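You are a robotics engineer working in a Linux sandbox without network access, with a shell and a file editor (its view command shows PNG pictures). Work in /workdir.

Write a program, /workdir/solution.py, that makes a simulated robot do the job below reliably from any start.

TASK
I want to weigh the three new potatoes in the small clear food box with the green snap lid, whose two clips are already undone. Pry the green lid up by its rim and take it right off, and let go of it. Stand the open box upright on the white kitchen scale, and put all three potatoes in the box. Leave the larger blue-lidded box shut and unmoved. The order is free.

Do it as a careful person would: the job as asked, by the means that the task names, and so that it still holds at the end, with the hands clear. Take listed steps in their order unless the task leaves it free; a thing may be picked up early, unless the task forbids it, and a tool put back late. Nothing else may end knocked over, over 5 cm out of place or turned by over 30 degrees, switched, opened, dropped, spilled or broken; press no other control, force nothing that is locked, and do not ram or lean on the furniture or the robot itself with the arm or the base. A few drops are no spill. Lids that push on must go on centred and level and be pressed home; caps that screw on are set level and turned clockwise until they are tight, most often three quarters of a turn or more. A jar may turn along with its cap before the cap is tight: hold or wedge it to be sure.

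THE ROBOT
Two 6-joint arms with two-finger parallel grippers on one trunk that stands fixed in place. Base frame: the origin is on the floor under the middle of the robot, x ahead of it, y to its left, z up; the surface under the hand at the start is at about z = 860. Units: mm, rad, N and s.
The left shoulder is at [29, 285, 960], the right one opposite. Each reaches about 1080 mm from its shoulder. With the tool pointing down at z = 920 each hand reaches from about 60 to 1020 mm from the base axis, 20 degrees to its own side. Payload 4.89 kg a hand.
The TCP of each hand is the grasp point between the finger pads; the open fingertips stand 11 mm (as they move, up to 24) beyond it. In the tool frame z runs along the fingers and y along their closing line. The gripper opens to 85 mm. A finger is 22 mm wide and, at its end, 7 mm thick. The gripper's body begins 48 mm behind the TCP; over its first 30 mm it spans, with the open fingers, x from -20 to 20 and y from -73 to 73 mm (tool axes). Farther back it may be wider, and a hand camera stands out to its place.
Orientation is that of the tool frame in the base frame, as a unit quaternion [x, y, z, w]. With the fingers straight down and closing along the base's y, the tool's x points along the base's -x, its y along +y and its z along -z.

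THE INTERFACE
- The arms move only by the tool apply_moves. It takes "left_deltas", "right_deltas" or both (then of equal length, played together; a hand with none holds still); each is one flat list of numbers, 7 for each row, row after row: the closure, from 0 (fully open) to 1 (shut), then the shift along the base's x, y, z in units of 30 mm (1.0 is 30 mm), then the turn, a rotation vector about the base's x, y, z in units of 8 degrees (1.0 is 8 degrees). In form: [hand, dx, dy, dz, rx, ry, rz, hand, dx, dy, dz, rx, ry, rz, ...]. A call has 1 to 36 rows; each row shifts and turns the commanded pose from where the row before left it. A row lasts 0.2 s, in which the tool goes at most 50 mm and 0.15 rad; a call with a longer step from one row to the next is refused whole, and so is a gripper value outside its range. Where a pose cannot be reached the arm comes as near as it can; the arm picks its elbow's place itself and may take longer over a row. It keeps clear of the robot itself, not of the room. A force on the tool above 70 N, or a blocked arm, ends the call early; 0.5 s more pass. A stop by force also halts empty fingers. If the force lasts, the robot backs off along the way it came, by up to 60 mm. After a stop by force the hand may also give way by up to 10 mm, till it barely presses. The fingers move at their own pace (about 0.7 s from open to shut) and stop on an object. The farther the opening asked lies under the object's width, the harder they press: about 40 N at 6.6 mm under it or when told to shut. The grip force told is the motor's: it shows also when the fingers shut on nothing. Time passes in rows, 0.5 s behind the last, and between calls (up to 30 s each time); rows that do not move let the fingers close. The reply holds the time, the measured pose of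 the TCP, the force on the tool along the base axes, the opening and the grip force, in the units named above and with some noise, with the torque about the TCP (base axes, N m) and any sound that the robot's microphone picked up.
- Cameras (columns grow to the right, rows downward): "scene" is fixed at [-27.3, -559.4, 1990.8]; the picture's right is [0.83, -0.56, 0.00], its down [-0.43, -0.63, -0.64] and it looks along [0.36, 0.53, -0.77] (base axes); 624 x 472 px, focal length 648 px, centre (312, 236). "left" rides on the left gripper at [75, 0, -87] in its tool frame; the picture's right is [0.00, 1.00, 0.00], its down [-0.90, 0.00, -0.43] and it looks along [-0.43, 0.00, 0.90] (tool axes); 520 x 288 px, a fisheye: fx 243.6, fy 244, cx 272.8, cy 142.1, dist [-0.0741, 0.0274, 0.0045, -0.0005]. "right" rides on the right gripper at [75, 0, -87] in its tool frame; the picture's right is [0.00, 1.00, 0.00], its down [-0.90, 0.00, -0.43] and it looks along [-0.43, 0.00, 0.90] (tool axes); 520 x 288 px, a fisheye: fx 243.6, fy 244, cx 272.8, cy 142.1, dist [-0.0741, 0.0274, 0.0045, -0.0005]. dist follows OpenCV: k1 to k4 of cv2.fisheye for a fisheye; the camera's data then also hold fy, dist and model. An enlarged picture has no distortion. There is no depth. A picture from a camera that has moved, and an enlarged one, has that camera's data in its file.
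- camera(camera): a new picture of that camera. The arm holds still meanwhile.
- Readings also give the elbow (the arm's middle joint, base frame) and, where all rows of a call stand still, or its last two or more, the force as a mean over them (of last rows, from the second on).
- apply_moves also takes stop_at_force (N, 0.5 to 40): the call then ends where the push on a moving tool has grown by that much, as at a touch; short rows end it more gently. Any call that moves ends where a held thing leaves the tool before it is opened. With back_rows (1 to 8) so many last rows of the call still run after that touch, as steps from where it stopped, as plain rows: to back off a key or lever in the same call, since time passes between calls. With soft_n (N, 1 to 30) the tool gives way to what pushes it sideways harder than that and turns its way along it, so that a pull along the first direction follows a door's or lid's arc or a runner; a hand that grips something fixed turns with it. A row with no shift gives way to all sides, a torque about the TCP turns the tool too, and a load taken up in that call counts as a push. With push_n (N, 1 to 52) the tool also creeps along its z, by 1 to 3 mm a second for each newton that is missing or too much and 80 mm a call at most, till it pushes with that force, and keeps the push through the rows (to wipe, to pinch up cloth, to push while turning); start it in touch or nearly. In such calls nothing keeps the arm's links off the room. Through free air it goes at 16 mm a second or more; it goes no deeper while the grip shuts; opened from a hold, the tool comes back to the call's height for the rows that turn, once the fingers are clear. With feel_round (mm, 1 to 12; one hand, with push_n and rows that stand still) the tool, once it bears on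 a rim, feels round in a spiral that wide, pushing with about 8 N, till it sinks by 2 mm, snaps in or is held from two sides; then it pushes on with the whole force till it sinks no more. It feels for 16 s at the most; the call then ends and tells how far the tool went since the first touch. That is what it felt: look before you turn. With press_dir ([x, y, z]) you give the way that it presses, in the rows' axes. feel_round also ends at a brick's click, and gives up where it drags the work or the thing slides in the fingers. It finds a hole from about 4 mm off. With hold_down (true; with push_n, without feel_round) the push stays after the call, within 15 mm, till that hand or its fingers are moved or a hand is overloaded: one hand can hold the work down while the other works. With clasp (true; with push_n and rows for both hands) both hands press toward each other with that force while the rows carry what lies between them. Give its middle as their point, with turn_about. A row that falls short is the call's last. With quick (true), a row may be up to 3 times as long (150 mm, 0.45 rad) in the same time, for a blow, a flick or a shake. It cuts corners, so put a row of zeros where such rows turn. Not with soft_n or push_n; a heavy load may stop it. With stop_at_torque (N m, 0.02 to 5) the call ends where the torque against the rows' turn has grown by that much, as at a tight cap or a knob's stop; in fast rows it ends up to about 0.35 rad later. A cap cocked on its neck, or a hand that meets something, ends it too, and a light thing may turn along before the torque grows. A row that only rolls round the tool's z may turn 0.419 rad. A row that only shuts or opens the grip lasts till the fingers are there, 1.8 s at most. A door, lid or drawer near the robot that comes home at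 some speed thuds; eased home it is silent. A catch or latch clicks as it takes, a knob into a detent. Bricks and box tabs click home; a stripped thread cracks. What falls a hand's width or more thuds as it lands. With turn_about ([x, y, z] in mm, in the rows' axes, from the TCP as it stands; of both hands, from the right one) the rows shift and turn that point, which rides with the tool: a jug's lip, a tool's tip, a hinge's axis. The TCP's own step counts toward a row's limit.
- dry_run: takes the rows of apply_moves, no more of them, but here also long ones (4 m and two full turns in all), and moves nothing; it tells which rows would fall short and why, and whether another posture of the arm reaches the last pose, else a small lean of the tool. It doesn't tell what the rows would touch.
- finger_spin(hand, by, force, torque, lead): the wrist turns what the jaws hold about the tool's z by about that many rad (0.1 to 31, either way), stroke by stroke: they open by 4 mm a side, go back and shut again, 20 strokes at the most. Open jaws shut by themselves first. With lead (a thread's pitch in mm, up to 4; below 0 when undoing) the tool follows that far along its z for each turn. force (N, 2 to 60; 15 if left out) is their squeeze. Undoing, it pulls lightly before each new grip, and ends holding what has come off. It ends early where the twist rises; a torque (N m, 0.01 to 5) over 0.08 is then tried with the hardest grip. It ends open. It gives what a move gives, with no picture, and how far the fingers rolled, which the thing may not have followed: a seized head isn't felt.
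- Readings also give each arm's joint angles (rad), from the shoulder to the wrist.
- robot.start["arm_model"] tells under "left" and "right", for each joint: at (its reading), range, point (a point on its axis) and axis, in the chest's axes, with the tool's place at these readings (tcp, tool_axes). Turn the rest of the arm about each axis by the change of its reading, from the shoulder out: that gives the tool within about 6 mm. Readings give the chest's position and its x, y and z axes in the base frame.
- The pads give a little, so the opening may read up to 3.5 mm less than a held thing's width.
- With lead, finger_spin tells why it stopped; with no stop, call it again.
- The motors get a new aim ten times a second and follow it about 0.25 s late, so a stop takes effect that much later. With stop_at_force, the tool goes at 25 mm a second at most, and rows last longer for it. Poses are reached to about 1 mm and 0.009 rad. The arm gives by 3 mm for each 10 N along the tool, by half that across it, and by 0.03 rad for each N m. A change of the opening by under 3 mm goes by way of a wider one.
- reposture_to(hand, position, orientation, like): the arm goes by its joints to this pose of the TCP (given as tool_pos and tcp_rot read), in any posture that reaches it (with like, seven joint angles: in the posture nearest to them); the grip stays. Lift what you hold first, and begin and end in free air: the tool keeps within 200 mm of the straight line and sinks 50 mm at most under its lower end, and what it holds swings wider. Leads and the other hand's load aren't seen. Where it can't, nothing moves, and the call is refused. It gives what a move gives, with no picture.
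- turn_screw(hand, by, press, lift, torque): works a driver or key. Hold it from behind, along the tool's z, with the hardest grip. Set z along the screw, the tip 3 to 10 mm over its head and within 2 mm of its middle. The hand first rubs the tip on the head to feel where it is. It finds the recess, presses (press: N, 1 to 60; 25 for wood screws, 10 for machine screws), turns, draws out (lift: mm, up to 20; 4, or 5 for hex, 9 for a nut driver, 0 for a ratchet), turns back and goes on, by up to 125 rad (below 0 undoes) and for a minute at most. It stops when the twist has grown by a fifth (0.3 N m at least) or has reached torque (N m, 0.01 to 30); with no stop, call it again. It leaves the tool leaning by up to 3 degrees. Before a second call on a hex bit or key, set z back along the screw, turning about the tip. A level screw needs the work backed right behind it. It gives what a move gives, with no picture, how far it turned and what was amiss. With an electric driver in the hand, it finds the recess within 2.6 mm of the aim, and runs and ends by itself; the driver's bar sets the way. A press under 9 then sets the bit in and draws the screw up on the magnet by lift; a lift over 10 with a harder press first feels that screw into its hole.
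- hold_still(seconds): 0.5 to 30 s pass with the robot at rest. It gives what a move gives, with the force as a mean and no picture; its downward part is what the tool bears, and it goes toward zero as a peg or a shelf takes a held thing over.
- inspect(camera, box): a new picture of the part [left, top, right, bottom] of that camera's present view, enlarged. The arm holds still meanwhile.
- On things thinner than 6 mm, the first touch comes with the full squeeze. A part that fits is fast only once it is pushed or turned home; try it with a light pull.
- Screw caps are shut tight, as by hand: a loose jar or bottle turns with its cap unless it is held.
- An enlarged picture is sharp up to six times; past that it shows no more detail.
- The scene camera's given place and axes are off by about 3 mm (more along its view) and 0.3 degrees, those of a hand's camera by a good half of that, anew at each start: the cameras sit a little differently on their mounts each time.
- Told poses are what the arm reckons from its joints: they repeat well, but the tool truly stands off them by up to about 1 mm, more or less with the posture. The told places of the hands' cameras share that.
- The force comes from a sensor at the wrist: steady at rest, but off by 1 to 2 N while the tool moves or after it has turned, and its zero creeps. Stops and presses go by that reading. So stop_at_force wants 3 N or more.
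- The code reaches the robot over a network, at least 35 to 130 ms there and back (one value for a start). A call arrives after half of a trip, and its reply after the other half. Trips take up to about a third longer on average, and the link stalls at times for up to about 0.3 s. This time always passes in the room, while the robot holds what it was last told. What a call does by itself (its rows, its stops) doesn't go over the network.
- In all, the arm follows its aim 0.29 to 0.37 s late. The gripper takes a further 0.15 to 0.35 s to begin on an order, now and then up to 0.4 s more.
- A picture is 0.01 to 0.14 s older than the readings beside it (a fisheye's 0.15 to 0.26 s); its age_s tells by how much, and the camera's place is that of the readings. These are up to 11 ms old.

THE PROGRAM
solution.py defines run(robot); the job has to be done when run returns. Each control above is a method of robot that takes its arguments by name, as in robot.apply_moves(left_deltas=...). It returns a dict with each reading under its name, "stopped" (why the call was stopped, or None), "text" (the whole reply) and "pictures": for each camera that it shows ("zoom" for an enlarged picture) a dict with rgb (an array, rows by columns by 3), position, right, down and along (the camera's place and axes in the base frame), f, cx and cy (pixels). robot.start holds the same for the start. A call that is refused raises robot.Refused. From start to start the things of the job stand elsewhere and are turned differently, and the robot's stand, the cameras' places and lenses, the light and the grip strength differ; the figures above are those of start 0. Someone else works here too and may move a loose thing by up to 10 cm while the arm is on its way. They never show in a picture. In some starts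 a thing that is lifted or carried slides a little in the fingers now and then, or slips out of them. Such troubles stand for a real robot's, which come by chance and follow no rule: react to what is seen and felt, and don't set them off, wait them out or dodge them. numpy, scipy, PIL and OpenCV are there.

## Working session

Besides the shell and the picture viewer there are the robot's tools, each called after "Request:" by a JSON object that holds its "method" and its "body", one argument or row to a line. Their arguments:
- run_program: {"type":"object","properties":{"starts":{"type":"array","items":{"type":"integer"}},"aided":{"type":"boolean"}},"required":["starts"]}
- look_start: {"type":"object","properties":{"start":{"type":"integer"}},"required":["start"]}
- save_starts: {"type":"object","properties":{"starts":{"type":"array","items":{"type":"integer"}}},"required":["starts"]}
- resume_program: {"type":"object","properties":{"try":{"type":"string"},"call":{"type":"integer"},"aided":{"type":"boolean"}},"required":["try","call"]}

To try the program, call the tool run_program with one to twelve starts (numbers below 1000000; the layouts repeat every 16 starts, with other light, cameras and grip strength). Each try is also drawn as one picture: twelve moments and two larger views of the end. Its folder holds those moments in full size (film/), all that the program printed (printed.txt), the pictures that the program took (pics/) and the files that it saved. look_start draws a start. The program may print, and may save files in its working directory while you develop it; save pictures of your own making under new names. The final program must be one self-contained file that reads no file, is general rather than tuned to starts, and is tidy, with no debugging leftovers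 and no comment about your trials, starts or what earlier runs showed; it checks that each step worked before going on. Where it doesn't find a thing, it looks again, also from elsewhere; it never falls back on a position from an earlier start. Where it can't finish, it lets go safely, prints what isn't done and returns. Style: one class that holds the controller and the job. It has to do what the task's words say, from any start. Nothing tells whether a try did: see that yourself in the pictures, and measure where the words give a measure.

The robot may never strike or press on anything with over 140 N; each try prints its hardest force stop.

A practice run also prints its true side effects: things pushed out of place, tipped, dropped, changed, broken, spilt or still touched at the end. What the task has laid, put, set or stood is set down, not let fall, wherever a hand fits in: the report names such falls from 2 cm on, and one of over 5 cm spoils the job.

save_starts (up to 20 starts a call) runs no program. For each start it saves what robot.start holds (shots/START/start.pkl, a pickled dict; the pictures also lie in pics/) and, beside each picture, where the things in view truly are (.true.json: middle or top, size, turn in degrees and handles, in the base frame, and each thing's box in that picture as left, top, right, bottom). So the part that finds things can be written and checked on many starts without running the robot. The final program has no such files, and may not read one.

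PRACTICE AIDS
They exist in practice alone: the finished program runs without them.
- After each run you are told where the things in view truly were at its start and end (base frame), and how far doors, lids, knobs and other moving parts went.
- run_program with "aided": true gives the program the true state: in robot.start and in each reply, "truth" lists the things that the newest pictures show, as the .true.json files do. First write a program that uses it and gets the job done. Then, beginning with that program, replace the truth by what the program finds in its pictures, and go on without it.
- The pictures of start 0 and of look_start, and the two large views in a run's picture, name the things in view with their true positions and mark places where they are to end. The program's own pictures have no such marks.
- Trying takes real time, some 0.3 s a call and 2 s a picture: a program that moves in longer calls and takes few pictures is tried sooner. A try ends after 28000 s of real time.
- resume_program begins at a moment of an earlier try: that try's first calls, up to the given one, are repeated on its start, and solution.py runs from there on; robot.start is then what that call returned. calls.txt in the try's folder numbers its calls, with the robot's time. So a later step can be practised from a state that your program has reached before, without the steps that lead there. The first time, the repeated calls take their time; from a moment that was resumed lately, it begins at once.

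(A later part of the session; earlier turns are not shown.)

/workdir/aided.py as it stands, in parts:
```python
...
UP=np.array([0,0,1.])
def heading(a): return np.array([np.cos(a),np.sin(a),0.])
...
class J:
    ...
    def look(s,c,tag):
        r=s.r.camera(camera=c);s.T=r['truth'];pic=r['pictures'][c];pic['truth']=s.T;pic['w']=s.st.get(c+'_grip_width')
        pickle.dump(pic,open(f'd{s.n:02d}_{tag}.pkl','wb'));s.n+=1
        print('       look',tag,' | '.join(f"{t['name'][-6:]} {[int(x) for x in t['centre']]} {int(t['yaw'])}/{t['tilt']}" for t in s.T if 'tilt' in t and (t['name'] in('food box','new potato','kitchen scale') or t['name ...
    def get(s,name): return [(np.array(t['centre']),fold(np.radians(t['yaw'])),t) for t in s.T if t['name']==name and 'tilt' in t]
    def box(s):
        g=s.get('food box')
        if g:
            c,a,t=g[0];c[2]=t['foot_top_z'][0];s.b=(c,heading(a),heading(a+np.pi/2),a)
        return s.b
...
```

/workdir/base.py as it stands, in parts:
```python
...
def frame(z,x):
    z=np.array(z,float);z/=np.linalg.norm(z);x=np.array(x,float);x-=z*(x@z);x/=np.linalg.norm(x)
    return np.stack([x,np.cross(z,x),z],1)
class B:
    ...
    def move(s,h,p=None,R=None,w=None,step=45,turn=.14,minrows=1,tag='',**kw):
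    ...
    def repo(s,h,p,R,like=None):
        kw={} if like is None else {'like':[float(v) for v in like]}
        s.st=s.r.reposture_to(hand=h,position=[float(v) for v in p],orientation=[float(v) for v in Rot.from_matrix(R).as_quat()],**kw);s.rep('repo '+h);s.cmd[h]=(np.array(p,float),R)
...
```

Request:
{"method": "run_program", "body": {
  "starts": [3],
  "aided": true
}}

```text
start 3: the program crashed; ended at 42 s after 30 calls; force stops 0; side effects: food box is still touched; food box/cap is still touched; picture: runs/014_start3/film.png
truly, at the start (base frame, mm): food box middle [500.0, -100.0, 954.0], turned -180.0 degrees; kitchen scale pan top [688.0, 145.0, 878.0], turned -90.0 degrees; new potato middle [348.0, -73.0, 877.0], turned 27.0 degrees; new potato middle [463.0, 189.0, 877.0], turned 57.0 degrees; new potato middle [410.0, 300.0, 876.0], turned -163.0 degrees; green-lidded food box clip middle [402.0, -100.0, 989.0], turned to 100.0 degrees (shut 0.0, open 100.0); lid middle [500.0, -100.0, 983.0], turned -180.0 degrees; sandwich box clip middle [405.0, -100.0, 912.0], turned to 0.0 degrees (shut 0.0, open 100.0); green-lidded food box clip middle [598.0, -100.0, 989.0], turned to 100.0 degrees (shut 0.0, open 100.0); lid middle [500.0, -100.0, 919.0], turned -180.0 degrees; kitchen scale tare button middle [584.0, 90.0, 879.0], slid to -0.0 (shut 0.0, open 2.0); slice of bread middle [680.0, 366.0, 873.0]; bread plate middle [680.0, 365.0, 870.0], turned 180.0 degrees; kitchen scale middle [670.0, 145.0, 869.0], turned -90.0 degrees; sandwich box middle [500.0, -100.0, 890.0], turned -180.0 degrees
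truly, at the end (base frame, mm): food box middle [501.0, -100.0, 954.0], turned 180.0 degrees; kitchen scale pan top [688.0, 145.0, 878.0], turned -90.0 degrees; new potato middle [348.0, -73.0, 877.0], turned 27.0 degrees; food box top [501.0, -100.0, 928.0], turned 180.0 degrees; new potato middle [463.0, 189.0, 877.0], turned 57.0 degrees; new potato middle [410.0, 300.0, 876.0], turned -163.0 degrees; lid middle [500.0, -100.0, 919.0], turned -180.0 degrees; lid middle [501.0, -91.0, 1027.0], turned -180.0 degrees; sandwich box clip middle [405.0, -100.0, 912.0], turned to 0.0 degrees (shut 0.0, open 100.0); sandwich box middle [500.0, -100.0, 890.0], turned -180.0 degrees; green-lidded food box clip middle [403.0, -92.0, 1032.0], turned to 99.9 degrees (shut 0.0, open 100.0); green-lidded food box clip middle [599.0, -90.0, 1033.0], turned to 99.9 degrees (shut 0.0, open 100.0); sandwich box clip middle [595.0, -100.0, 912.0], turned to 0.0 degrees (shut 0.0, open 100.0); kitchen scale tare button middle [584.0, 90.0, 879.0], slid to -0.0 (shut 0.0, open 2.0); measuring jug middle [635.0, -295.0, 932.0], turned -90.0 degrees; kitchen scale middle [670.0, 145.0, 869.0], turned -90.0 degrees
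truly, parts that move: green-lidded food box clip turns from 0 (shut) to 100 (open) degrees: 100 at the start, 99.9 to 100 on the way, 99.9 at the end; sandwich box clip turns from 0 (shut) to 100 (open) degrees: 0 at the start, 0 to 0 on the way, 0 at the end; green-lidded food box clip turns from 0 (shut) to 100 (open) degrees: 100 at the start, 99.9 to 100 on the way, 99.9 at the end; kitchen scale tare button slides from 0 (shut) to 2 (open) mm: -0 at the start, -0 to -0 on the way, -0 at the end; sandwich box clip turns from 0 (shut) to 100 (open) degrees: 0 at the start, 0 to 0 on the way, 0 at the end; sandwich box clip turns from 0 (shut) to 100 (open) degrees: 0 at the start, 0 to 0 on the way, 0 at the end; toaster browning dial turns from 0 (shut) to 250 (open) degrees: 100 at the start, 100 to 100 on the way, 100 at the end; toaster lever slides from 0 (shut) to 76 (open) mm: -0 at the start, -0 to -0 on the way, -0 at the end
Traceback (most recent call last):
  File "solution.py", line 119, in run
    with open('log.txt','w') as f, contextlib.redirect_stdout(f): J(robot).run()
                                                                  ~~~~~~~~~~~~^^
  File "solution.py", line 81, in run
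    repo(*pinch(o+UP*150,12));s.look('left','carry_l')
    ~~~~^^^^^^^^^^^^^^^^^^^^^
  File "solution.py", line 60, in repo
    s.st=s.r.reposture_to(hand='left',position=p.tolist(),orientation=Rotation.from_matrix(R).as_quat().tolist(),like=[.2,.3,0,1.9,.5,0,-1.57]);s.aim['left']=(p,R);s.log('left','repo');q=s.st['left_joint angles'];print(q)
         ~~~~~~~~~~~~~~~~^^^^^^^^^^^^^^^^^^^^^^^^^^^^^^^^^^^^^^^^^^^^^^^^^^^^^^^^^^^^^^^^^^^^^^^^^^^^^^^^^^^^^^^^^^^^^^^^^^^^^^^^^^^^^^^^^^^^^^
Refused: it found no way there; nothing moved
```

```bash
cd /workdir; tail -1 runs/014_start3/log.txt; cat > e10.py <<'E'
def run(robot):
    b=B(robot);S=robot.start;b.hs=[];Z=np.array([0,0,1.])
    def pose(hd,pitch):
        t=np.radians(pitch);h=np.radians(hd);d=np.array([np.cos(h),np.sin(h),0]);return frame(d*np.cos(t)-Z*np.sin(t),np.cross(d,Z))
    def tr(*a):
        try: b.repo('left',*a,like=[.2,.3,0,1.9,.5,0,-1.57]);print('ok',b.st['left_joint angles'])
        except robot.Refused as e: print(a[0],e)
    print(S['left_joint angles'])
    tr([500,0,1080],pose(-80,5))
    b.move('left',[480,20,1100],pose(-80,3));print(b.st['left_joint angles'])
    tr([450,100,1100],pose(-110,3))
    tr([430,380,1040],pose(-110,12))
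    tr([430,480,1040],pose(-110,12))
    tr([450,100,1100],pose(-110,0))
    b.move('left',[480,20,1100],pose(-70,0),turn=.07);print(b.st['left_joint angles'],b.st['left_tool_pos'])
    b.move('left',[450,100,1100],pose(-110,0),turn=.07);print(b.st['left_joint angles'],b.st['left_tool_pos'])
    r=robot.dry_run(left_deltas=[1,30,0,0,0,0,0]);print({k:v for k,v in r.items() if k!='truth'})
    r=robot.dry_run(left_deltas=[1,1,0,0,0,0,0]);print({k:v for k,v in r.items() if k!='truth'})
E
cat base.py e10.py > solution.py
```

```text
spot (29.9, array([430., 410.]))
```

Request:
{"method": "resume_program", "body": {
  "try": "014_start3",
  "call": 29
}}

```text
start 3: the program ran to its end; ended at 51 s after 10 calls; force stops 0; side effects: food box is still touched; food box/cap is still touched; picture: runs/015_start3/film.png
truly, at the start (base frame, mm): food box middle [500.0, -100.0, 954.0], turned -180.0 degrees; kitchen scale pan top [688.0, 145.0, 878.0], turned -90.0 degrees; new potato middle [348.0, -73.0, 877.0], turned 27.0 degrees; new potato middle [463.0, 189.0, 877.0], turned 57.0 degrees; new potato middle [410.0, 300.0, 876.0], turned -163.0 degrees; green-lidded food box clip middle [402.0, -100.0, 989.0], turned to 100.0 degrees (shut 0.0, open 100.0); lid middle [500.0, -100.0, 983.0], turned -180.0 degrees; sandwich box clip middle [405.0, -100.0, 912.0], turned to 0.0 degrees (shut 0.0, open 100.0); green-lidded food box clip middle [598.0, -100.0, 989.0], turned to 100.0 degrees (shut 0.0, open 100.0); lid middle [500.0, -100.0, 919.0], turned -180.0 degrees; kitchen scale tare button middle [584.0, 90.0, 879.0], slid to -0.0 (shut 0.0, open 2.0); slice of bread middle [680.0, 366.0, 873.0]; bread plate middle [680.0, 365.0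, 870.0], turned 180.0 degrees; kitchen scale middle [670.0, 145.0, 869.0], turned -90.0 degrees; sandwich box middle [500.0, -100.0, 890.0], turned -180.0 degrees
truly, at the end (base frame, mm): food box middle [501.0, -100.0, 954.0], turned 180.0 degrees; kitchen scale pan top [688.0, 145.0, 878.0], turned -90.0 degrees; new potato middle [348.0, -73.0, 877.0], turned 27.0 degrees; food box top [501.0, -100.0, 928.0], turned 180.0 degrees; new potato middle [463.0, 189.0, 877.0], turned 57.0 degrees; new potato middle [410.0, 300.0, 876.0], turned -163.0 degrees; lid middle [500.0, -100.0, 919.0], turned -180.0 degrees; lid middle [424.0, 40.0, 1102.0], turned 161.0 degrees; sandwich box clip middle [405.0, -100.0, 912.0], turned to 0.0 degrees (shut 0.0, open 100.0); sandwich box middle [500.0, -100.0, 890.0], turned -180.0 degrees; green-lidded food box clip middle [517.0, 8.0, 1108.0], turned to 99.8 degrees (shut 0.0, open 100.0); green-lidded food box clip middle [332.0, 73.0, 1102.0], turned to 75.2 degrees (shut 0.0, open 100.0); sandwich box clip middle [595.0, -100.0, 912.0], turned to 0.0 degrees (shut 0.0, open 100.0); kitchen scale tare button middle [584.0, 90.0, 879.0], slid to -0.0 (shut 0.0, open 2.0); toaster browning dial middle [702.0, -160.0, 898.0], turned to 100.0 degrees (shut 0.0, open 250.0); measuring jug middle [635.0, -295.0, 932.0], turned -90.0 degrees
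truly, parts that move: green-lidded food box clip turns from 0 (shut) to 100 (open) degrees: 100 at the start, 99.9 to 100 on the way, 99.9 at the end; sandwich box clip turns from 0 (shut) to 100 (open) degrees: 0 at the start, 0 to 0 on the way, 0 at the end; green-lidded food box clip turns from 0 (shut) to 100 (open) degrees: 100 at the start, 99.9 to 100 on the way, 99.9 at the end; kitchen scale tare button slides from 0 (shut) to 2 (open) mm: -0 at the start, -0 to -0 on the way, -0 at the end; sandwich box clip turns from 0 (shut) to 100 (open) degrees: 0 at the start, 0 to 0 on the way, 0 at the end; sandwich box clip turns from 0 (shut) to 100 (open) degrees: 0 at the start, 0 to 0 on the way, 0 at the end; toaster browning dial turns from 0 (shut) to 250 (open) degrees: 100 at the start, 100 to 100 on the way, 100 at the end; toaster lever slides from 0 (shut) to 76 (open) mm: -0 at the start, -0 to -0 on the way, -0 at the end
[0.155, 0.452, 0.0, 1.667, 0.037, -0.18, -2.079]
-- repo left t 42.6   []
ok [0.119, 0.232, 0.0, 1.806, 0.162, -0.302, -1.862]
-- left t 43.5   []
[0.073, 0.141, 0.0, 1.878, 0.209, -0.251, -1.801]
[450, 100, 1100] it found no way there; nothing moved
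[430, 380, 1040] it found no way there; nothing moved
[430, 480, 1040] it found no way there; nothing moved
-- repo left t 45.6   []
ok [-0.089, 0.264, 0.0, 1.759, 0.447, 0.438, -1.58]
-- left t 48.4   []
[0.11, 0.021, 0.0, 2.044, 0.499, -0.456, -1.564] [480.1, 20.2, 1099.8]
-- left t 51.1   []
[-0.089, 0.262, 0.0, 1.759, 0.449, 0.436, -1.574] [450.3, 99.8, 1100.0]
{'stopped': None, 'text': 'left hand would fall short: row 1 (row 1: joint 3 at its end (1 is at the shoulder); short by 585.0 mm and 0.0 rad; no clear posture reaches the last pose from here)', 'left hand would fall short': 'row 1 (row 1: joint 3 at its end (1 is at the shoulder); short by 585.0 mm and 0.0 rad; no clear posture reaches the last pose from here)', 'pictures': {}}
{'stopped': None, 'text': 'every row is in reach', 'every row is in reach': '', 'pictures': {}}
```

```bash
cd /workdir; ls -la; cat base.py; cat aided.py; cat rect.py; cat mont.py
```

```text
total 108
drwxr-xr-x  6 agent agent 4096 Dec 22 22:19 .
drwxr-xr-x 22 root  root  4096 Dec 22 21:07 ..
-rw-r--r--  1 agent agent 8422 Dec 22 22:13 aided.py
-rw-r--r--  1 agent agent 4216 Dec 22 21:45 base.py
-rw-r--r--  1 agent agent  928 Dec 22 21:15 dump.py
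-rw-r--r--  1 agent agent 1080 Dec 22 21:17 e1.py
-rw-r--r--  1 agent agent 1101 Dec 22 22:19 e10.py
-rw-r--r--  1 agent agent  939 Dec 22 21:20 e2.py
-rw-r--r--  1 agent agent  875 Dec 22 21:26 e3.py
-rw-r--r--  1 agent agent 1474 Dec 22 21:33 e4.py
-rw-r--r--  1 agent agent  291 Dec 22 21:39 e5.py
-rw-r--r--  1 agent agent  521 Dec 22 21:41 e6.py
-rw-r--r--  1 agent agent  898 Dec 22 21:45 e7.py
-rw-r--r--  1 agent agent 1311 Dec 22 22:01 e8.py
-rw-r--r--  1 agent agent  987 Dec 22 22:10 e9.py
-rw-r--r--  1 agent agent  565 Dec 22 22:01 k.py
-rw-r--r--  1 agent agent  600 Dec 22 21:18 mont.py
drwxr-xr-x  2 agent agent 4096 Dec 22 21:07 pics
-rw-r--r--  1 agent agent 1383 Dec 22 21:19 rect.py
drwxr-xr-x 16 agent agent 4096 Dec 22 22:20 runs
drwxr-xr-x 18 agent agent 4096 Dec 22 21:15 shots
-rw-r--r--  1 agent agent 5317 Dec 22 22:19 solution.py
drwxr-xr-x  3 agent agent 4096 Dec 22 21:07 start0
import numpy as np, cv2, pickle
from scipy.spatial.transform import Rotation as Rot
def proj(pic,P):
    d=np.atleast_2d(P)-pic['position']
    x,y,z=d@pic['right'],d@pic['down'],d@pic['along']
    if pic.get('model')=='fisheye':
        r=np.hypot(x,y)+1e-9; t=np.arctan2(r,z); k=pic['dist']
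        td=t*(1+k[0]*t**2+k[1]*t**4+k[2]*t**6+k[3]*t**8)
        return np.stack([pic['cx']+pic['f']*td*x/r,pic['cy']+pic.get('fy',pic['f'])*td*y/r],-1)
    return np.stack([pic['cx']+pic['f']*x/z,pic['cy']+pic.get('fy',pic['f'])*y/z],-1)
def frame(z,x):
    z=np.array(z,float);z/=np.linalg.norm(z);x=np.array(x,float);x-=z*(x@z);x/=np.linalg.norm(x)
    return np.stack([x,np.cross(z,x),z],1)
class B:
    def __init__(s,robot):
        s.r=robot;s.st=robot.start;s.n=0;s.cmd={}
        s.g={h:(1.0 if s.st[h+'_grip_force']>5 else float(np.clip(1-s.st[h+'_grip_width']/85,0,1))) for h in('left','right')}
    def pose(s,h): return np.array(s.st[h+'_tool_pos'],float),Rot.from_quat(s.st[h+'_tcp_rot']).as_matrix()
    def rep(s,tag=''):
        st=s.st
        print('--',tag,'t',st['clock'],'STOP' if st['stopped'] else '',st['stopped'] or '',[l for l in st['text'].split('\n') if 'sound' in l or 'hear' in l])
        for h in getattr(s,'hs',('left','right')):
            print('    ',h[0],st[h+'_tool_pos'],'F',st[h+'_ft_force'],'T',st[h+'_wrist_torque'],'w',st[h+'_grip_width'],st[h+'_grip_force'])
    def move(s,h,p=None,R=None,w=None,step=45,turn=.14,minrows=1,tag='',**kw):
        p0,R0=s.cmd.get(h) or s.pose(h)
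        s.cmd[h]=(p0 if p is None else np.array(p,float),R0 if R is None else R)
        if w is not None: s.g[h]=float(np.clip(1-w/85,0,1))
        d=np.zeros(3) if p is None else np.array(p)-p0
        rv=np.zeros(3) if R is None else Rot.from_matrix(R@R0.T).as_rotvec()
        n=int(max(minrows,np.ceil(np.linalg.norm(d)/step),np.ceil(np.linalg.norm(rv)/turn)))
        row=[s.g[h],*(d/n/30),*(np.degrees(rv)/n/8)]
        while n>0:
            k=min(n,36);n-=k
            s.st=s.r.apply_moves(**{h+'_deltas':[float(v) for v in row]*k},**kw)
            if s.st['stopped']:s.cmd.pop(h);break
        s.rep(tag or h);return s.st
    def repo(s,h,p,R,like=None):
        kw={} if like is None else {'like':[float(v) for v in like]}
        s.st=s.r.reposture_to(hand=h,position=[float(v) for v in p],orientation=[float(v) for v in Rot.from_matrix(R).as_quat()],**kw);s.rep('repo '+h);s.cmd[h]=(np.array(p,float),R)
    def save(s,name,pic):
        cv2.imwrite(name+'.png',np.asarray(pic['rgb'])[:,:,::-1]);pickle.dump(pic,open(name+'.pkl','wb'))
    def cam(s,c,name=None):
        r=s.r.camera(camera=c);s.truth=r.get('truth');pic=r['pictures'][c]
        if name:s.save(name,pic)
        return pic
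    def zoom(s,c,P,half,name,pic=None):
        pic=pic or s.cam(c)
        u,v=proj(pic,P)[0];H,W=pic['rgb'].shape[:2]
        a=half*pic['f']/np.linalg.norm(np.array(P)-pic['position'])
        box=[int(max(0,u-a)),int(max(0,v-a*.75)),int(min(W,u+a)),int(min(H,v+a*.75))]
        try: r=s.r.inspect(camera=c,box=box)
        except Exception as e: print('zoom fail',e);return
        s.truth=r.get('truth');z=r['pictures']['zoom'];s.save(name,z);return z
from scipy.optimize import least_squares
def fk(st,h,q):
    m=st['arm_model'][h];R=np.eye(3);t=np.zeros(3);pts=[]
    for i in range(7):
        a=np.array(m['axis'][i]);p=np.array(m['point'][i]);pts.append(R@p+t)
        Ri=Rot.from_rotvec(a*(q[i]-m['at'][i])).as_matrix()
        t=t+R@(p-Ri@p);R=R@Ri
    c=np.array(st['chest position'])
    return R@np.array(m['tcp'])+t+c,R@np.array(m['tool_axes']).T,np.array(pts)+c
def ik(st,h,p,R,q0):
    def f(q):
        P,Q,_=fk(st,h,q);return np.r_[(P-p)/300,Rot.from_matrix(Q@R.T).as_rotvec(),q[2]]
    r=least_squares(f,q0);return r.x,np.linalg.norm(r.fun)
def thing(T,name,pred=lambda t:True):
    return [t for t in T if t['name']==name and 'centre' in t and pred(t)]
def show(T):
    for t in T or []:
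        if t['name'] in('food box','lid','sandwich box','new potato') and 'centre' in t: print('      T',t['name'],t['centre'],t.get('yaw'),t.get('tilt'),t.get('foot_top_z'))
def showl(T):
    show([t for t in T if t['name']=='food box' or (t['name']=='lid' and t['size'][0]<180)])
import numpy as np, cv2, pickle
from scipy.spatial.transform import Rotation
UP=np.array([0,0,1.])
def heading(a): return np.array([np.cos(a),np.sin(a),0.])
def frame(z,x):
    z=np.array(z,float);z/=np.linalg.norm(z);x=np.array(x,float);x-=z*(x@z);x/=np.linalg.norm(x)
    return np.stack([x,np.cross(z,x),z],1)
def turn(axis,deg): return Rotation.from_rotvec(np.array(axis)*np.radians(deg)).as_matrix()
def down(a=0.): return frame(-UP,-heading(a))
def fold(a): return (a+np.pi/2)%np.pi-np.pi/2
class J:
    def __init__(s,robot):
        s.r=robot;s.st=robot.start;s.aim={h:s.pose(h) for h in('left','right')};s.w={'left':85,'right':85};s.n=0;s.T=robot.start['truth']
    def pose(s,h): return np.array(s.st[h+'_tool_pos'],float),Rotation.from_quat(s.st[h+'_tcp_rot']).as_matrix()
    def log(s,h,tag):
        st=s.st;print(f"{st['clock']:6.1f} {tag:10s}",h[0],st[h+'_tool_pos'],'F',st[h+'_ft_force'],'w',st[h+'_grip_width'],st[h+'_grip_force'],st.get('heard',''),(st['stopped'] or '')[:70])
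    def path(s,h,pts,w=None,step=40,ang=.12,tag='',**kw):
        if w is not None:s.w[h]=w
        p0,R0=s.aim[h];rows=[]
        for p,R in pts:
            p=p0 if p is None else np.array(p,float);R=R0 if R is None else R
            rv=Rotation.from_matrix(R@R0.T).as_rotvec()
            n=int(max(1,np.ceil(np.linalg.norm(p-p0)/step),np.ceil(np.linalg.norm(rv)/ang)))
            rows+=[[1-s.w[h]/85,*((p-p0)/n/30),*(np.degrees(rv)/n/8)]]*n;p0,R0=p,R
        s.aim[h]=(p0,R0)
        for i in range(0,len(rows),36):
            s.st=s.r.apply_moves(**{h+'_deltas':np.ravel(rows[i:i+36]).tolist()},**kw)
            if s.st['stopped']: s.aim[h]=s.pose(h);break
        s.log(h,tag);return s.st['stopped']
    def move(s,h,p=None,R=None,**kw): return s.path(h,[(p,R)],**kw)
    def look(s,c,tag):
        r=s.r.camera(camera=c);s.T=r['truth'];pic=r['pictures'][c];pic['truth']=s.T;pic['w']=s.st.get(c+'_grip_width')
        pickle.dump(pic,open(f'd{s.n:02d}_{tag}.pkl','wb'));s.n+=1
        print('       look',tag,' | '.join(f"{t['name'][-6:]} {[int(x) for x in t['centre']]} {int(t['yaw'])}/{t['tilt']}" for t in s.T if 'tilt' in t and (t['name'] in('food box','new potato','kitchen scale') or t['name']=='lid' and t['size'][0]<180)))
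    def get(s,name): return [(np.array(t['centre']),fold(np.radians(t['yaw'])),t) for t in s.T if t['name']==name and 'tilt' in t]
    def box(s):
        g=s.get('food box')
        if g:
            c,a,t=g[0];c[2]=t['foot_top_z'][0];s.b=(c,heading(a),heading(a+np.pi/2),a)
        return s.b
    def run(s):
        c,u,v,a=s.box()
        s.move('left',[320,c[1]+400,1260],down());s.look('left','survey_l')
        s.move('right',c+[-10,-10,260],down());s.look('right','survey_r');c,u,v,a=s.box()
        pots=[p for p,_,_ in s.get('new potato')]
        s.move('left',[c[0]+110,c[1]+280,1190],down());s.look('left','scale')
        pan=np.array([t for t in s.T if t['name']=='kitchen scale pan'][0]['top'])
        s.move('left',[c[0]-130,c[1]+350,1160],down());s.look('left','survey_l2')
        pots+=[p for p,_,_ in s.get('new potato')]
        def side(pitch): return frame(-v*np.cos(np.radians(pitch))-UP*np.sin(np.radians(pitch)),-u)
        s.move('left',c+v*200+UP*200+u*40,side(35));s.look('left','wait')
        RH=frame(u*np.cos(.19)-UP*np.sin(.19),UP);pre=c-u*105+UP*170
        s.st=s.r.reposture_to(hand='right',position=pre.tolist(),orientation=Rotation.from_matrix(RH).as_quat().tolist(),like=[.9,-.1,0,2.1,0,-2.4,.3]);s.aim['right']=(pre,RH);s.log('right','repo');print(s.st['right_joint angles'])
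        s.look('right','pre');c,u,v,a=s.box()
        s.move('right',c-u*105+UP*22,RH,step=30);s.look('right','pre2');c,u,v,a=s.box()
        s.move('right',c-u*40+UP*21.5,RH,stop_at_force=8,tag='insert');s.move('right',w=0,tag='hold');s.look('right','hold')
        def pinch(o,pitch,depth=8):
            R=side(pitch);return o+R[:,2]*(depth-24)+R[:,1]*8.7*np.sign(R[2,1]),R
        def repo(p,R):
            s.st=s.r.reposture_to(hand='left',position=p.tolist(),orientation=Rotation.from_matrix(R).as_quat().tolist(),like=[.2,.3,0,1.9,.5,0,-1.57]);s.aim['left']=(p,R);s.log('left','repo');q=s.st['left_joint angles'];print(q)
            assert np.sin(q[1]+q[3]-q[4])>0
        c,u,v,a=s.box()
        o=c+v*49+UP*51+u*5
        repo(*pinch(o+v*25+UP*110,6))
        s.move('left',*pinch(o+v*25+UP*4,10),w=32);s.look('left','prepinch')
        s.move('left',*pinch(o,10),step=5);s.move('left',w=0,tag='pinch');print(s.st['left_joint angles'])
        s.path('left',[pinch(o+UP*4.5,13)],step=2,tag='pop');s.look('right','pop')
        s.path('left',[pinch(o+UP*3.5,-6.5)],ang=.06);s.path('left',[pinch(o+UP*3.5+v*9,-6.5)],step=3,tag='slide');print(s.st['right_ft_force'])
        assert not s.path('left',[pinch(o+UP*dz+v*dv,p) for dz,dv,p in((20,10,-6.5),(45,10,5))],step=5,stop_at_force=10,tag='off');s.look('right','off');s.look('left','off_l')
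        best=None
        for y in range(200,560,10):
            for x in range(-110,-50,10):
                q=np.array([pan[0]-188+x,pan[1]-245+y]);d=60
                for p in pots:
                    e=turn(UP,20)[:2,:2]@(p[:2]-q)
                    d=min(d,np.linalg.norm(np.maximum(np.abs(e)-[100,49],0))-25,np.linalg.norm(np.maximum(np.abs(e-[0,100])-[22,60],0))-15)
                sc=min(d,35)-y*.01
                if best is None or sc>best[0]:best=(sc,q)
        print('spot',best);u,v=heading(-.35),heading(np.pi/2-.35)
        o=np.r_[best[1],860+19]+u*5+v*49
        repo(*pinch(o+UP*150,12));s.look('left','carry_l')
        s.move('left',*pinch(o+UP*35,26),step=25,tag='lowlid');s.look('left','low_l')
        s.move('left',*pinch(o,32),step=4,stop_at_force=10,tag='laylid');s.look('left','lay_l')
        s.move('left',w=27);s.path('left',[pinch(o+v*18+UP*3,33)],step=4);s.path('left',[pinch(o+v*18+UP*150,33)])
        s.move('left',[c[0]-110,c[1]+330,1160],down(),w=85);s.look('left','laid')
        c,u,v,a=s.box()
        s.move('right',w=85);s.move('right',c-u*105+UP*22,step=10);s.path('right',[(c-u*105+UP*200,None),([330,-480,1200],None)],tag='park');print(s.st['right_joint angles'])
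        s.move('left',c+UP*170+u*10,down(a));s.look('left','box');c,u,v,a=s.box()
        R=turn(u,-4)@down(a)
        s.move('left',c+v*42+UP*100,R,w=35);s.look('left','box2');c,u,v,a=s.box()
        assert not s.move('left',c+v*42+UP*62,R,stop_at_force=6);s.move('left',w=0,tag='boxgrip')
        s.move('left',c+v*42+UP*85,R,step=10,tag='boxlift');s.look('left','boxlift')
        u,v=heading(0),heading(np.pi/2);R=turn(u,-5)@down()
        s.move('left',pan+v*42+UP*131,R,step=25,tag='boxcarry');s.look('left','boxcarry')
        s.move('left',pan+v*42+UP*78,R,step=20);s.move('left',pan+v*42+UP*58,R,step=2,stop_at_force=4,tag='boxset')
        s.move('left',w=30);s.move('left',pan+v*42+UP*130);s.move('left',pan+UP*170-u*10,down(),w=85);s.look('left','onscale')
        for k in range(5):
            c,u,v,a=s.box()
            s.move('left',[pan[0]-290,pan[1]+20,1200],down(),w=85);s.look('left','pots')
            P=s.get('new potato');ps=[p for p in P if np.linalg.norm(p[0][:2]-c[:2])>80]
            if not ps: break
            p,b,_=min(ps,key=lambda p:p[0][1]);n=3-len(ps)
            for hgt in(110,50):
                s.move('left',p+UP*hgt,down(b),w=66);s.look('left',f'pot{hgt}')
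                p,b2,_=min(s.get('new potato') or [(p,b,0)],key=lambda q:np.linalg.norm(q[0]-p));b+=fold(b2-b)
            s.move('left',p+UP*50,down(b));p[2]=890
            s.move('left',p,down(b),stop_at_force=8,tag='potdown');s.move('left',w=0,tag='potgrip');w=s.st['left_grip_width']
            if s.move('left',p+UP*110,step=25,tag='potlift'): s.look('left','lost');continue
            s.look('left','potheld')
            if s.move('left',c+UP*125,down(a),step=30,tag='potcarry'): s.look('left','lost');continue
            s.look('left','overbox');c,u,v,a=s.box()
            sg=[1,-1,0][n];R=turn(u,0)@turn(v,-16*sg)@down(a-np.pi/2);q=c+u*34*sg+UP*21
            s.move('left',q-R[:,2]*13+UP*70,R,step=30,tag='potturn')
            s.move('left',q-R[:,2]*13,R,step=5,stop_at_force=5,tag='potset');s.look('left','set')
            s.move('left',w=w+7);s.move('left',q+UP*100-u*20*sg,step=15)
            s.move('left',c+UP*170-u*10,down(),w=85);s.look('left','inbox')
def run(robot):
    import contextlib
    with open('log.txt','w') as f, contextlib.redirect_stdout(f): J(robot).run()
from base import *
def rect(pic,o,ex,ey,xr,yr,s=3,grid=10,gain=1.0):
    xs=np.arange(xr[0],xr[1],1/s);ys=np.arange(yr[1],yr[0],-1/s)
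    X,Y=np.meshgrid(xs,ys)
    P=np.array(o,float)+X[...,None]*np.array(ex)+Y[...,None]*np.array(ey)
    uv=proj(pic,P.reshape(-1,3)).reshape(*X.shape,2).astype(np.float32)-.5
    im=cv2.remap(np.ascontiguousarray(pic['rgb'][:,:,::-1]),uv[...,0],uv[...,1],cv2.INTER_CUBIC)
    im=(255*(im/255.)**(1/gain)).astype(np.uint8)
    ov=im.copy()
    for x in range(int(np.ceil(xr[0]/grid))*grid,xr[1],grid):
        u=int((x-xr[0])*s);cv2.line(ov,(u,0),(u,im.shape[0]),(0,0,255) if x%50==0 else (0,255,255),1)
    for y in range(int(np.ceil(yr[0]/grid))*grid,yr[1],grid):
        v=int((yr[1]-y)*s);cv2.line(ov,(0,v),(im.shape[1],v),(0,0,255) if y%50==0 else (0,255,255),1)
    im=cv2.addWeighted(im,.75,ov,.25,0)
    for x in range(int(np.ceil(xr[0]/50))*50,xr[1],50): cv2.putText(im,str(x),(int((x-xr[0])*s),10),0,.4,(0,0,255))
    for y in range(int(np.ceil(yr[0]/50))*50,yr[1],50): cv2.putText(im,str(y),(0,int((yr[1]-y)*s)),0,.4,(0,0,255))
    return im
if __name__=='__main__':
    ims=[rect(pickle.load(open(f'runs/002_start2/z_grip_{n}.pkl','rb')),[450.3,-199.7,1200.2],[1,0,0],[0,0,1],xr,(-35,160),gain=1.6) for n,xr in(('side',(-120,70)),('front',(-80,80)),('front40',(-80,80)),('front0',(-80,80)))]
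    cv2.imwrite('/tmp/m.png',np.hstack(ims))
import sys,cv2,numpy as np
# mont.py cols height files...
cols=int(sys.argv[1]);H=int(sys.argv[2]);ims=[cv2.imread(f) for f in sys.argv[3:]]
ims=[cv2.resize(i,(int(i.shape[1]*H/i.shape[0]),H),interpolation=cv2.INTER_CUBIC if H>i.shape[0] else cv2.INTER_AREA) for i in ims]
W=max(i.shape[1] for i in ims)
ims=[np.pad(i,((0,0),(0,W-i.shape[1]),(0,0))) for i in ims]
for i,f in zip(ims,sys.argv[3:]): cv2.putText(i,f[-34:-4],(3,12),0,.4,(0,255,255),1)
while len(ims)%cols: ims.append(np.zeros_like(ims[0]))
cv2.imwrite('/tmp/m.png',np.vstack([np.hstack(ims[k:k+cols]) for k in range(0,len(ims),cols)]))
```

```bash
cd /workdir; ls runs; cat e10.py; cat runs/015*/printed.txt | cut -c1-220; cat runs/014_start3/log.txt | cut -c1-220; cat runs/014_start3/calls.txt | cut -c1-100
```

```text
002_start2
003_start8
004_start8
005_start8
006_start8
007_start8
008_start8
009_start1
010_start8
011_start8
012_start3
013_start3
014_start3
015_start3
def run(robot):
    b=B(robot);S=robot.start;b.hs=[];Z=np.array([0,0,1.])
    def pose(hd,pitch):
        t=np.radians(pitch);h=np.radians(hd);d=np.array([np.cos(h),np.sin(h),0]);return frame(d*np.cos(t)-Z*np.sin(t),np.cross(d,Z))
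    def tr(*a):
        try: b.repo('left',*a,like=[.2,.3,0,1.9,.5,0,-1.57]);print('ok',b.st['left_joint angles'])
        except robot.Refused as e: print(a[0],e)
    print(S['left_joint angles'])
    tr([500,0,1080],pose(-80,5))
    b.move('left',[480,20,1100],pose(-80,3));print(b.st['left_joint angles'])
    tr([450,100,1100],pose(-110,3))
    tr([430,380,1040],pose(-110,12))
    tr([430,480,1040],pose(-110,12))
    tr([450,100,1100],pose(-110,0))
    b.move('left',[480,20,1100],pose(-70,0),turn=.07);print(b.st['left_joint angles'],b.st['left_tool_pos'])
    b.move('left',[450,100,1100],pose(-110,0),turn=.07);print(b.st['left_joint angles'],b.st['left_tool_pos'])
    r=robot.dry_run(left_deltas=[1,30,0,0,0,0,0]);print({k:v for k,v in r.items() if k!='truth'})
    r=robot.dry_run(left_deltas=[1,1,0,0,0,0,0]);print({k:v for k,v in r.items() if k!='truth'})
[0.155, 0.452, 0.0, 1.667, 0.037, -0.18, -2.079]
-- repo left t 42.6   []
ok [0.119, 0.232, 0.0, 1.806, 0.162, -0.302, -1.862]
-- left t 43.5   []
[0.073, 0.141, 0.0, 1.878, 0.209, -0.251, -1.801]
[450, 100, 1100] it found no way there; nothing moved
[430, 380, 1040] it found no way there; nothing moved
[430, 480, 1040] it found no way there; nothing moved
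-- repo left t 45.6   []
ok [-0.089, 0.264, 0.0, 1.759, 0.447, 0.438, -1.58]
-- left t 48.4   []
[0.11, 0.021, 0.0, 2.044, 0.499, -0.456, -1.564] [480.1, 20.2, 1099.8]
-- left t 51.1   []
[-0.089, 0.262, 0.0, 1.759, 0.449, 0.436, -1.574] [450.3, 99.8, 1100.0]
{'stopped': None, 'text': 'left hand would fall short: row 1 (row 1: joint 3 at its end (1 is at the shoulder); short by 585.0 mm and 0.0 rad; no clear posture reaches the last pose from here)', 'left hand would fall sho
{'stopped': None, 'text': 'every row is in reach', 'every row is in reach': '', 'pictures': {}}
   1.7            l [320.0, 300.2, 1259.7] F [0.5, 0.1, 0.3] w 85.2 0.1  
       look survey_l od box [500, -100, 954] -180/0 | potato [348, -73, 877] 27/0 | potato [463, 189, 877] 57/0 | potato [410, 300, 876] -163/0 | lid [500, -100, 983] -180/0
   3.6            r [489.7, -110.2, 1184.3] F [-0.6, -0.2, -0.3] w 85.2 0.0  
       look survey_r od box [500, -100, 954] -180/0 | potato [348, -73, 877] 27/0 | potato [463, 189, 877] 57/0 | potato [410, 300, 876] -163/0 | lid [500, -100, 983] -180/0
   6.3            l [609.3, 180.8, 1189.6] F [0.2, -0.4, -0.4] w 85.2 0.0  
       look scale od box [500, -100, 954] -180/0 | potato [348, -73, 877] 27/0 | potato [463, 189, 877] 57/0 | potato [410, 300, 876] -163/0 | lid [500, -100, 983] -180/0 |  scale [670, 145, 869] -90/0
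   8.6            l [368.7, 250.7, 1159.4] F [0.1, 0.4, 0.1] w 85.2 0.1  
       look survey_l2 od box [500, -100, 954] -180/0 | potato [348, -73, 877] 27/0 | potato [463, 189, 877] 57/0 | potato [410, 300, 876] -163/0 | lid [500, -100, 983] -180/0
  11.1            l [539.2, 100.7, 1123.4] F [2.1, -1.6, 0.3] w 85.2 0.0  
       look wait od box [500, -100, 954] -180/0 | potato [348, -73, 877] 27/0 | potato [463, 189, 877] 57/0 | potato [410, 300, 876] -163/0 | lid [500, -100, 983] -180/0 |  scale [670, 145, 869] -90/0
  16.6 repo       r [394.9, -99.9, 1093.5] F [-3.1, 2.9, -1.5] w 85.2 0.2  
[0.862, -0.07, 0.0, 2.032, 0.112, -2.409, 0.211]
       look pre od box [500, -100, 954] -180/0 | potato [348, -73, 877] 27/0 | potato [463, 189, 877] 57/0 | potato [410, 300, 876] -163/0 | lid [500, -100, 983] -180/0 |  scale [670, 145, 869] -90/0
  18.5            r [395.0, -100.5, 946.1] F [-2.9, 2.2, -1.8] w 85.2 0.1  
       look pre2 od box [500, -100, 954] -180/0 | potato [348, -73, 877] 27/0 | potato [463, 189, 877] 57/0 | potato [410, 300, 876] -163/0 | lid [500, -100, 983] -180/0 |  scale [670, 145, 869] -90/0
  22.0 insert     r [460.0, -100.1, 945.5] F [-1.1, 0.2, -0.2] w 85.2 0.2  
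  24.0 hold       r [459.8, -100.1, 945.7] F [-0.7, 0.1, 0.2] w 77.6 34.6  
       look hold od box [500, -100, 954] -180/0 | potato [348, -73, 877] 27/0 | potato [463, 189, 877] 57/0 | potato [410, 300, 876] -163/0 | lid [500, -100, 983] -180/0
  27.6 repo       l [505.2, -11.1, 1094.9] F [2.9, -2.5, 0.6] w 85.2 0.1  
[0.124, 0.412, 0.0, 1.562, -0.305, -0.161, -2.271]
  29.6            l [504.8, -11.8, 990.4] F [3.5, -2.2, 0.8] w 31.6 0.1  
       look prepinch od box [500, -100, 954] -180/0 | potato [348, -73, 877] 27/0 | potato [463, 189, 877] 57/0 | potato [410, 300, 876] -163/0 | lid [500, -100, 983] -180/0 |  scale [670, 145, 869] -90/0
  31.7            l [505.2, -37.2, 986.0] F [3.1, -2.2, 0.2] w 31.6 0.1  
  33.3 pinch      l [505.3, -37.2, 986.9] F [3.6, -2.7, 3.2] w 18.0 34.8  
[0.183, 0.553, 0.0, 1.618, -0.161, -0.248, -2.316]
  34.7 pop        l [505.1, -37.2, 991.5] F [3.2, -1.7, 0.4] w 18.0 35.2 pop 
       look pop od box [500, -101, 954] -180/0 | potato [348, -73, 877] 27/0 | potato [463, 189, 877] 57/0 | potato [410, 300, 876] -163/0 | lid [500, -100, 985] -180/3 |  scale [670, 145, 869] -90/0
  36.8            l [504.6, -34.1, 985.0] F [4.8, -3.0, -2.6] w 17.2 34.9  
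  38.3 slide      l [505.2, -25.3, 985.3] F [3.6, -3.0, -0.2] w 17.2 34.9  
[-0.3, 0.1, 0.1]
  41.1 off        l [505.1, -26.5, 1030.0] F [0.0, 0.6, -1.0] w 17.2 35.0  
       look off od box [501, -100, 954] 180/0 | potato [348, -73, 877] 27/0 | potato [463, 189, 877] 57/0 | potato [410, 300, 876] -163/0 | lid [501, -91, 1027] -180/1 |  scale [670, 145, 869] -90/0
       look off_l od box [501, -100, 954] 180/0 | potato [348, -73, 877] 27/0 | potato [463, 189, 877] 57/0 | potato [410, 300, 876] -163/0 | lid [501, -91, 1027] -180/1 |  scale [670, 145, 869] -90/0
spot (29.9, array([430., 410.]))
1 1.7 s apply_moves
2 1.9 s camera
3 3.6 s apply_moves
4 3.7 s camera
5 6.3 s apply_moves
6 6.4 s camera
7 8.6 s apply_moves
8 8.7 s camera
9 11.1 s apply_moves
10 11.2 s camera
11 16.6 s reposture_to
12 16.8 s camera
13 18.5 s apply_moves
14 18.6 s camera
15 22.0 s apply_moves
16 24.0 s apply_moves
17 24.1 s camera
18 27.6 s reposture_to
19 29.6 s apply_moves
20 29.8 s camera
21 31.7 s apply_moves
22 33.3 s apply_moves
23 34.7 s apply_moves
24 34.8 s camera
25 36.8 s apply_moves
26 38.3 s apply_moves
27 41.1 s apply_moves
28 41.2 s camera
29 41.3 s camera
```

View /workdir/start0/pics/000_scene.png

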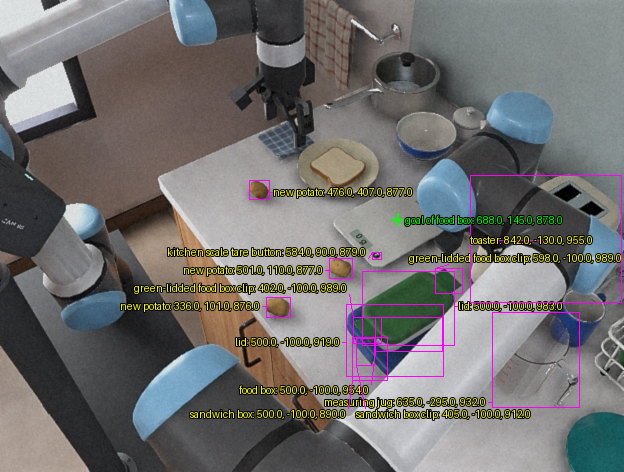

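```bash
cd /workdir; python3 - <<'E'
s=open('aided.py').read()
i=s.index("        c,u,v,a=s.box()\n        s.move('left',[320");j=s.index("        best=None")
head=s[:i];tail=s[j:]
mid='''        c=np.array([500,-100,924.]);u,v,a=heading(0),heading(np.pi/2),0;s.b=(c,u,v,a);pan=np.array([688,145,878.]);s.w={'left':0,'right':0}
        pots=[np.array(p) for p in([348,-73,877],[463,189,877],[410,300,876])]
        def side(pitch): return frame(-v*np.cos(np.radians(pitch))-UP*np.sin(np.radians(pitch)),-u)
        def pinch(o,pitch,depth=8):
            R=side(pitch);return o+R[:,2]*(depth-24)+R[:,1]*8.7*np.sign(R[2,1]),R
        s.move('left',*pinch(c+v*190+UP*110,0),step=25,tag='away');s.look('right','away')
'''
tail=tail.replace("repo(*pinch(o+UP*150,12));","s.move('left',*pinch(o+UP*150,0),step=30,ang=.07,tag='carry');print(s.st['left_joint angles']);")
open('solution.py','w').write(head.replace("robot.start['truth']","robot.start.get('truth')")+mid+tail)
E
```

```text
(no output)
```

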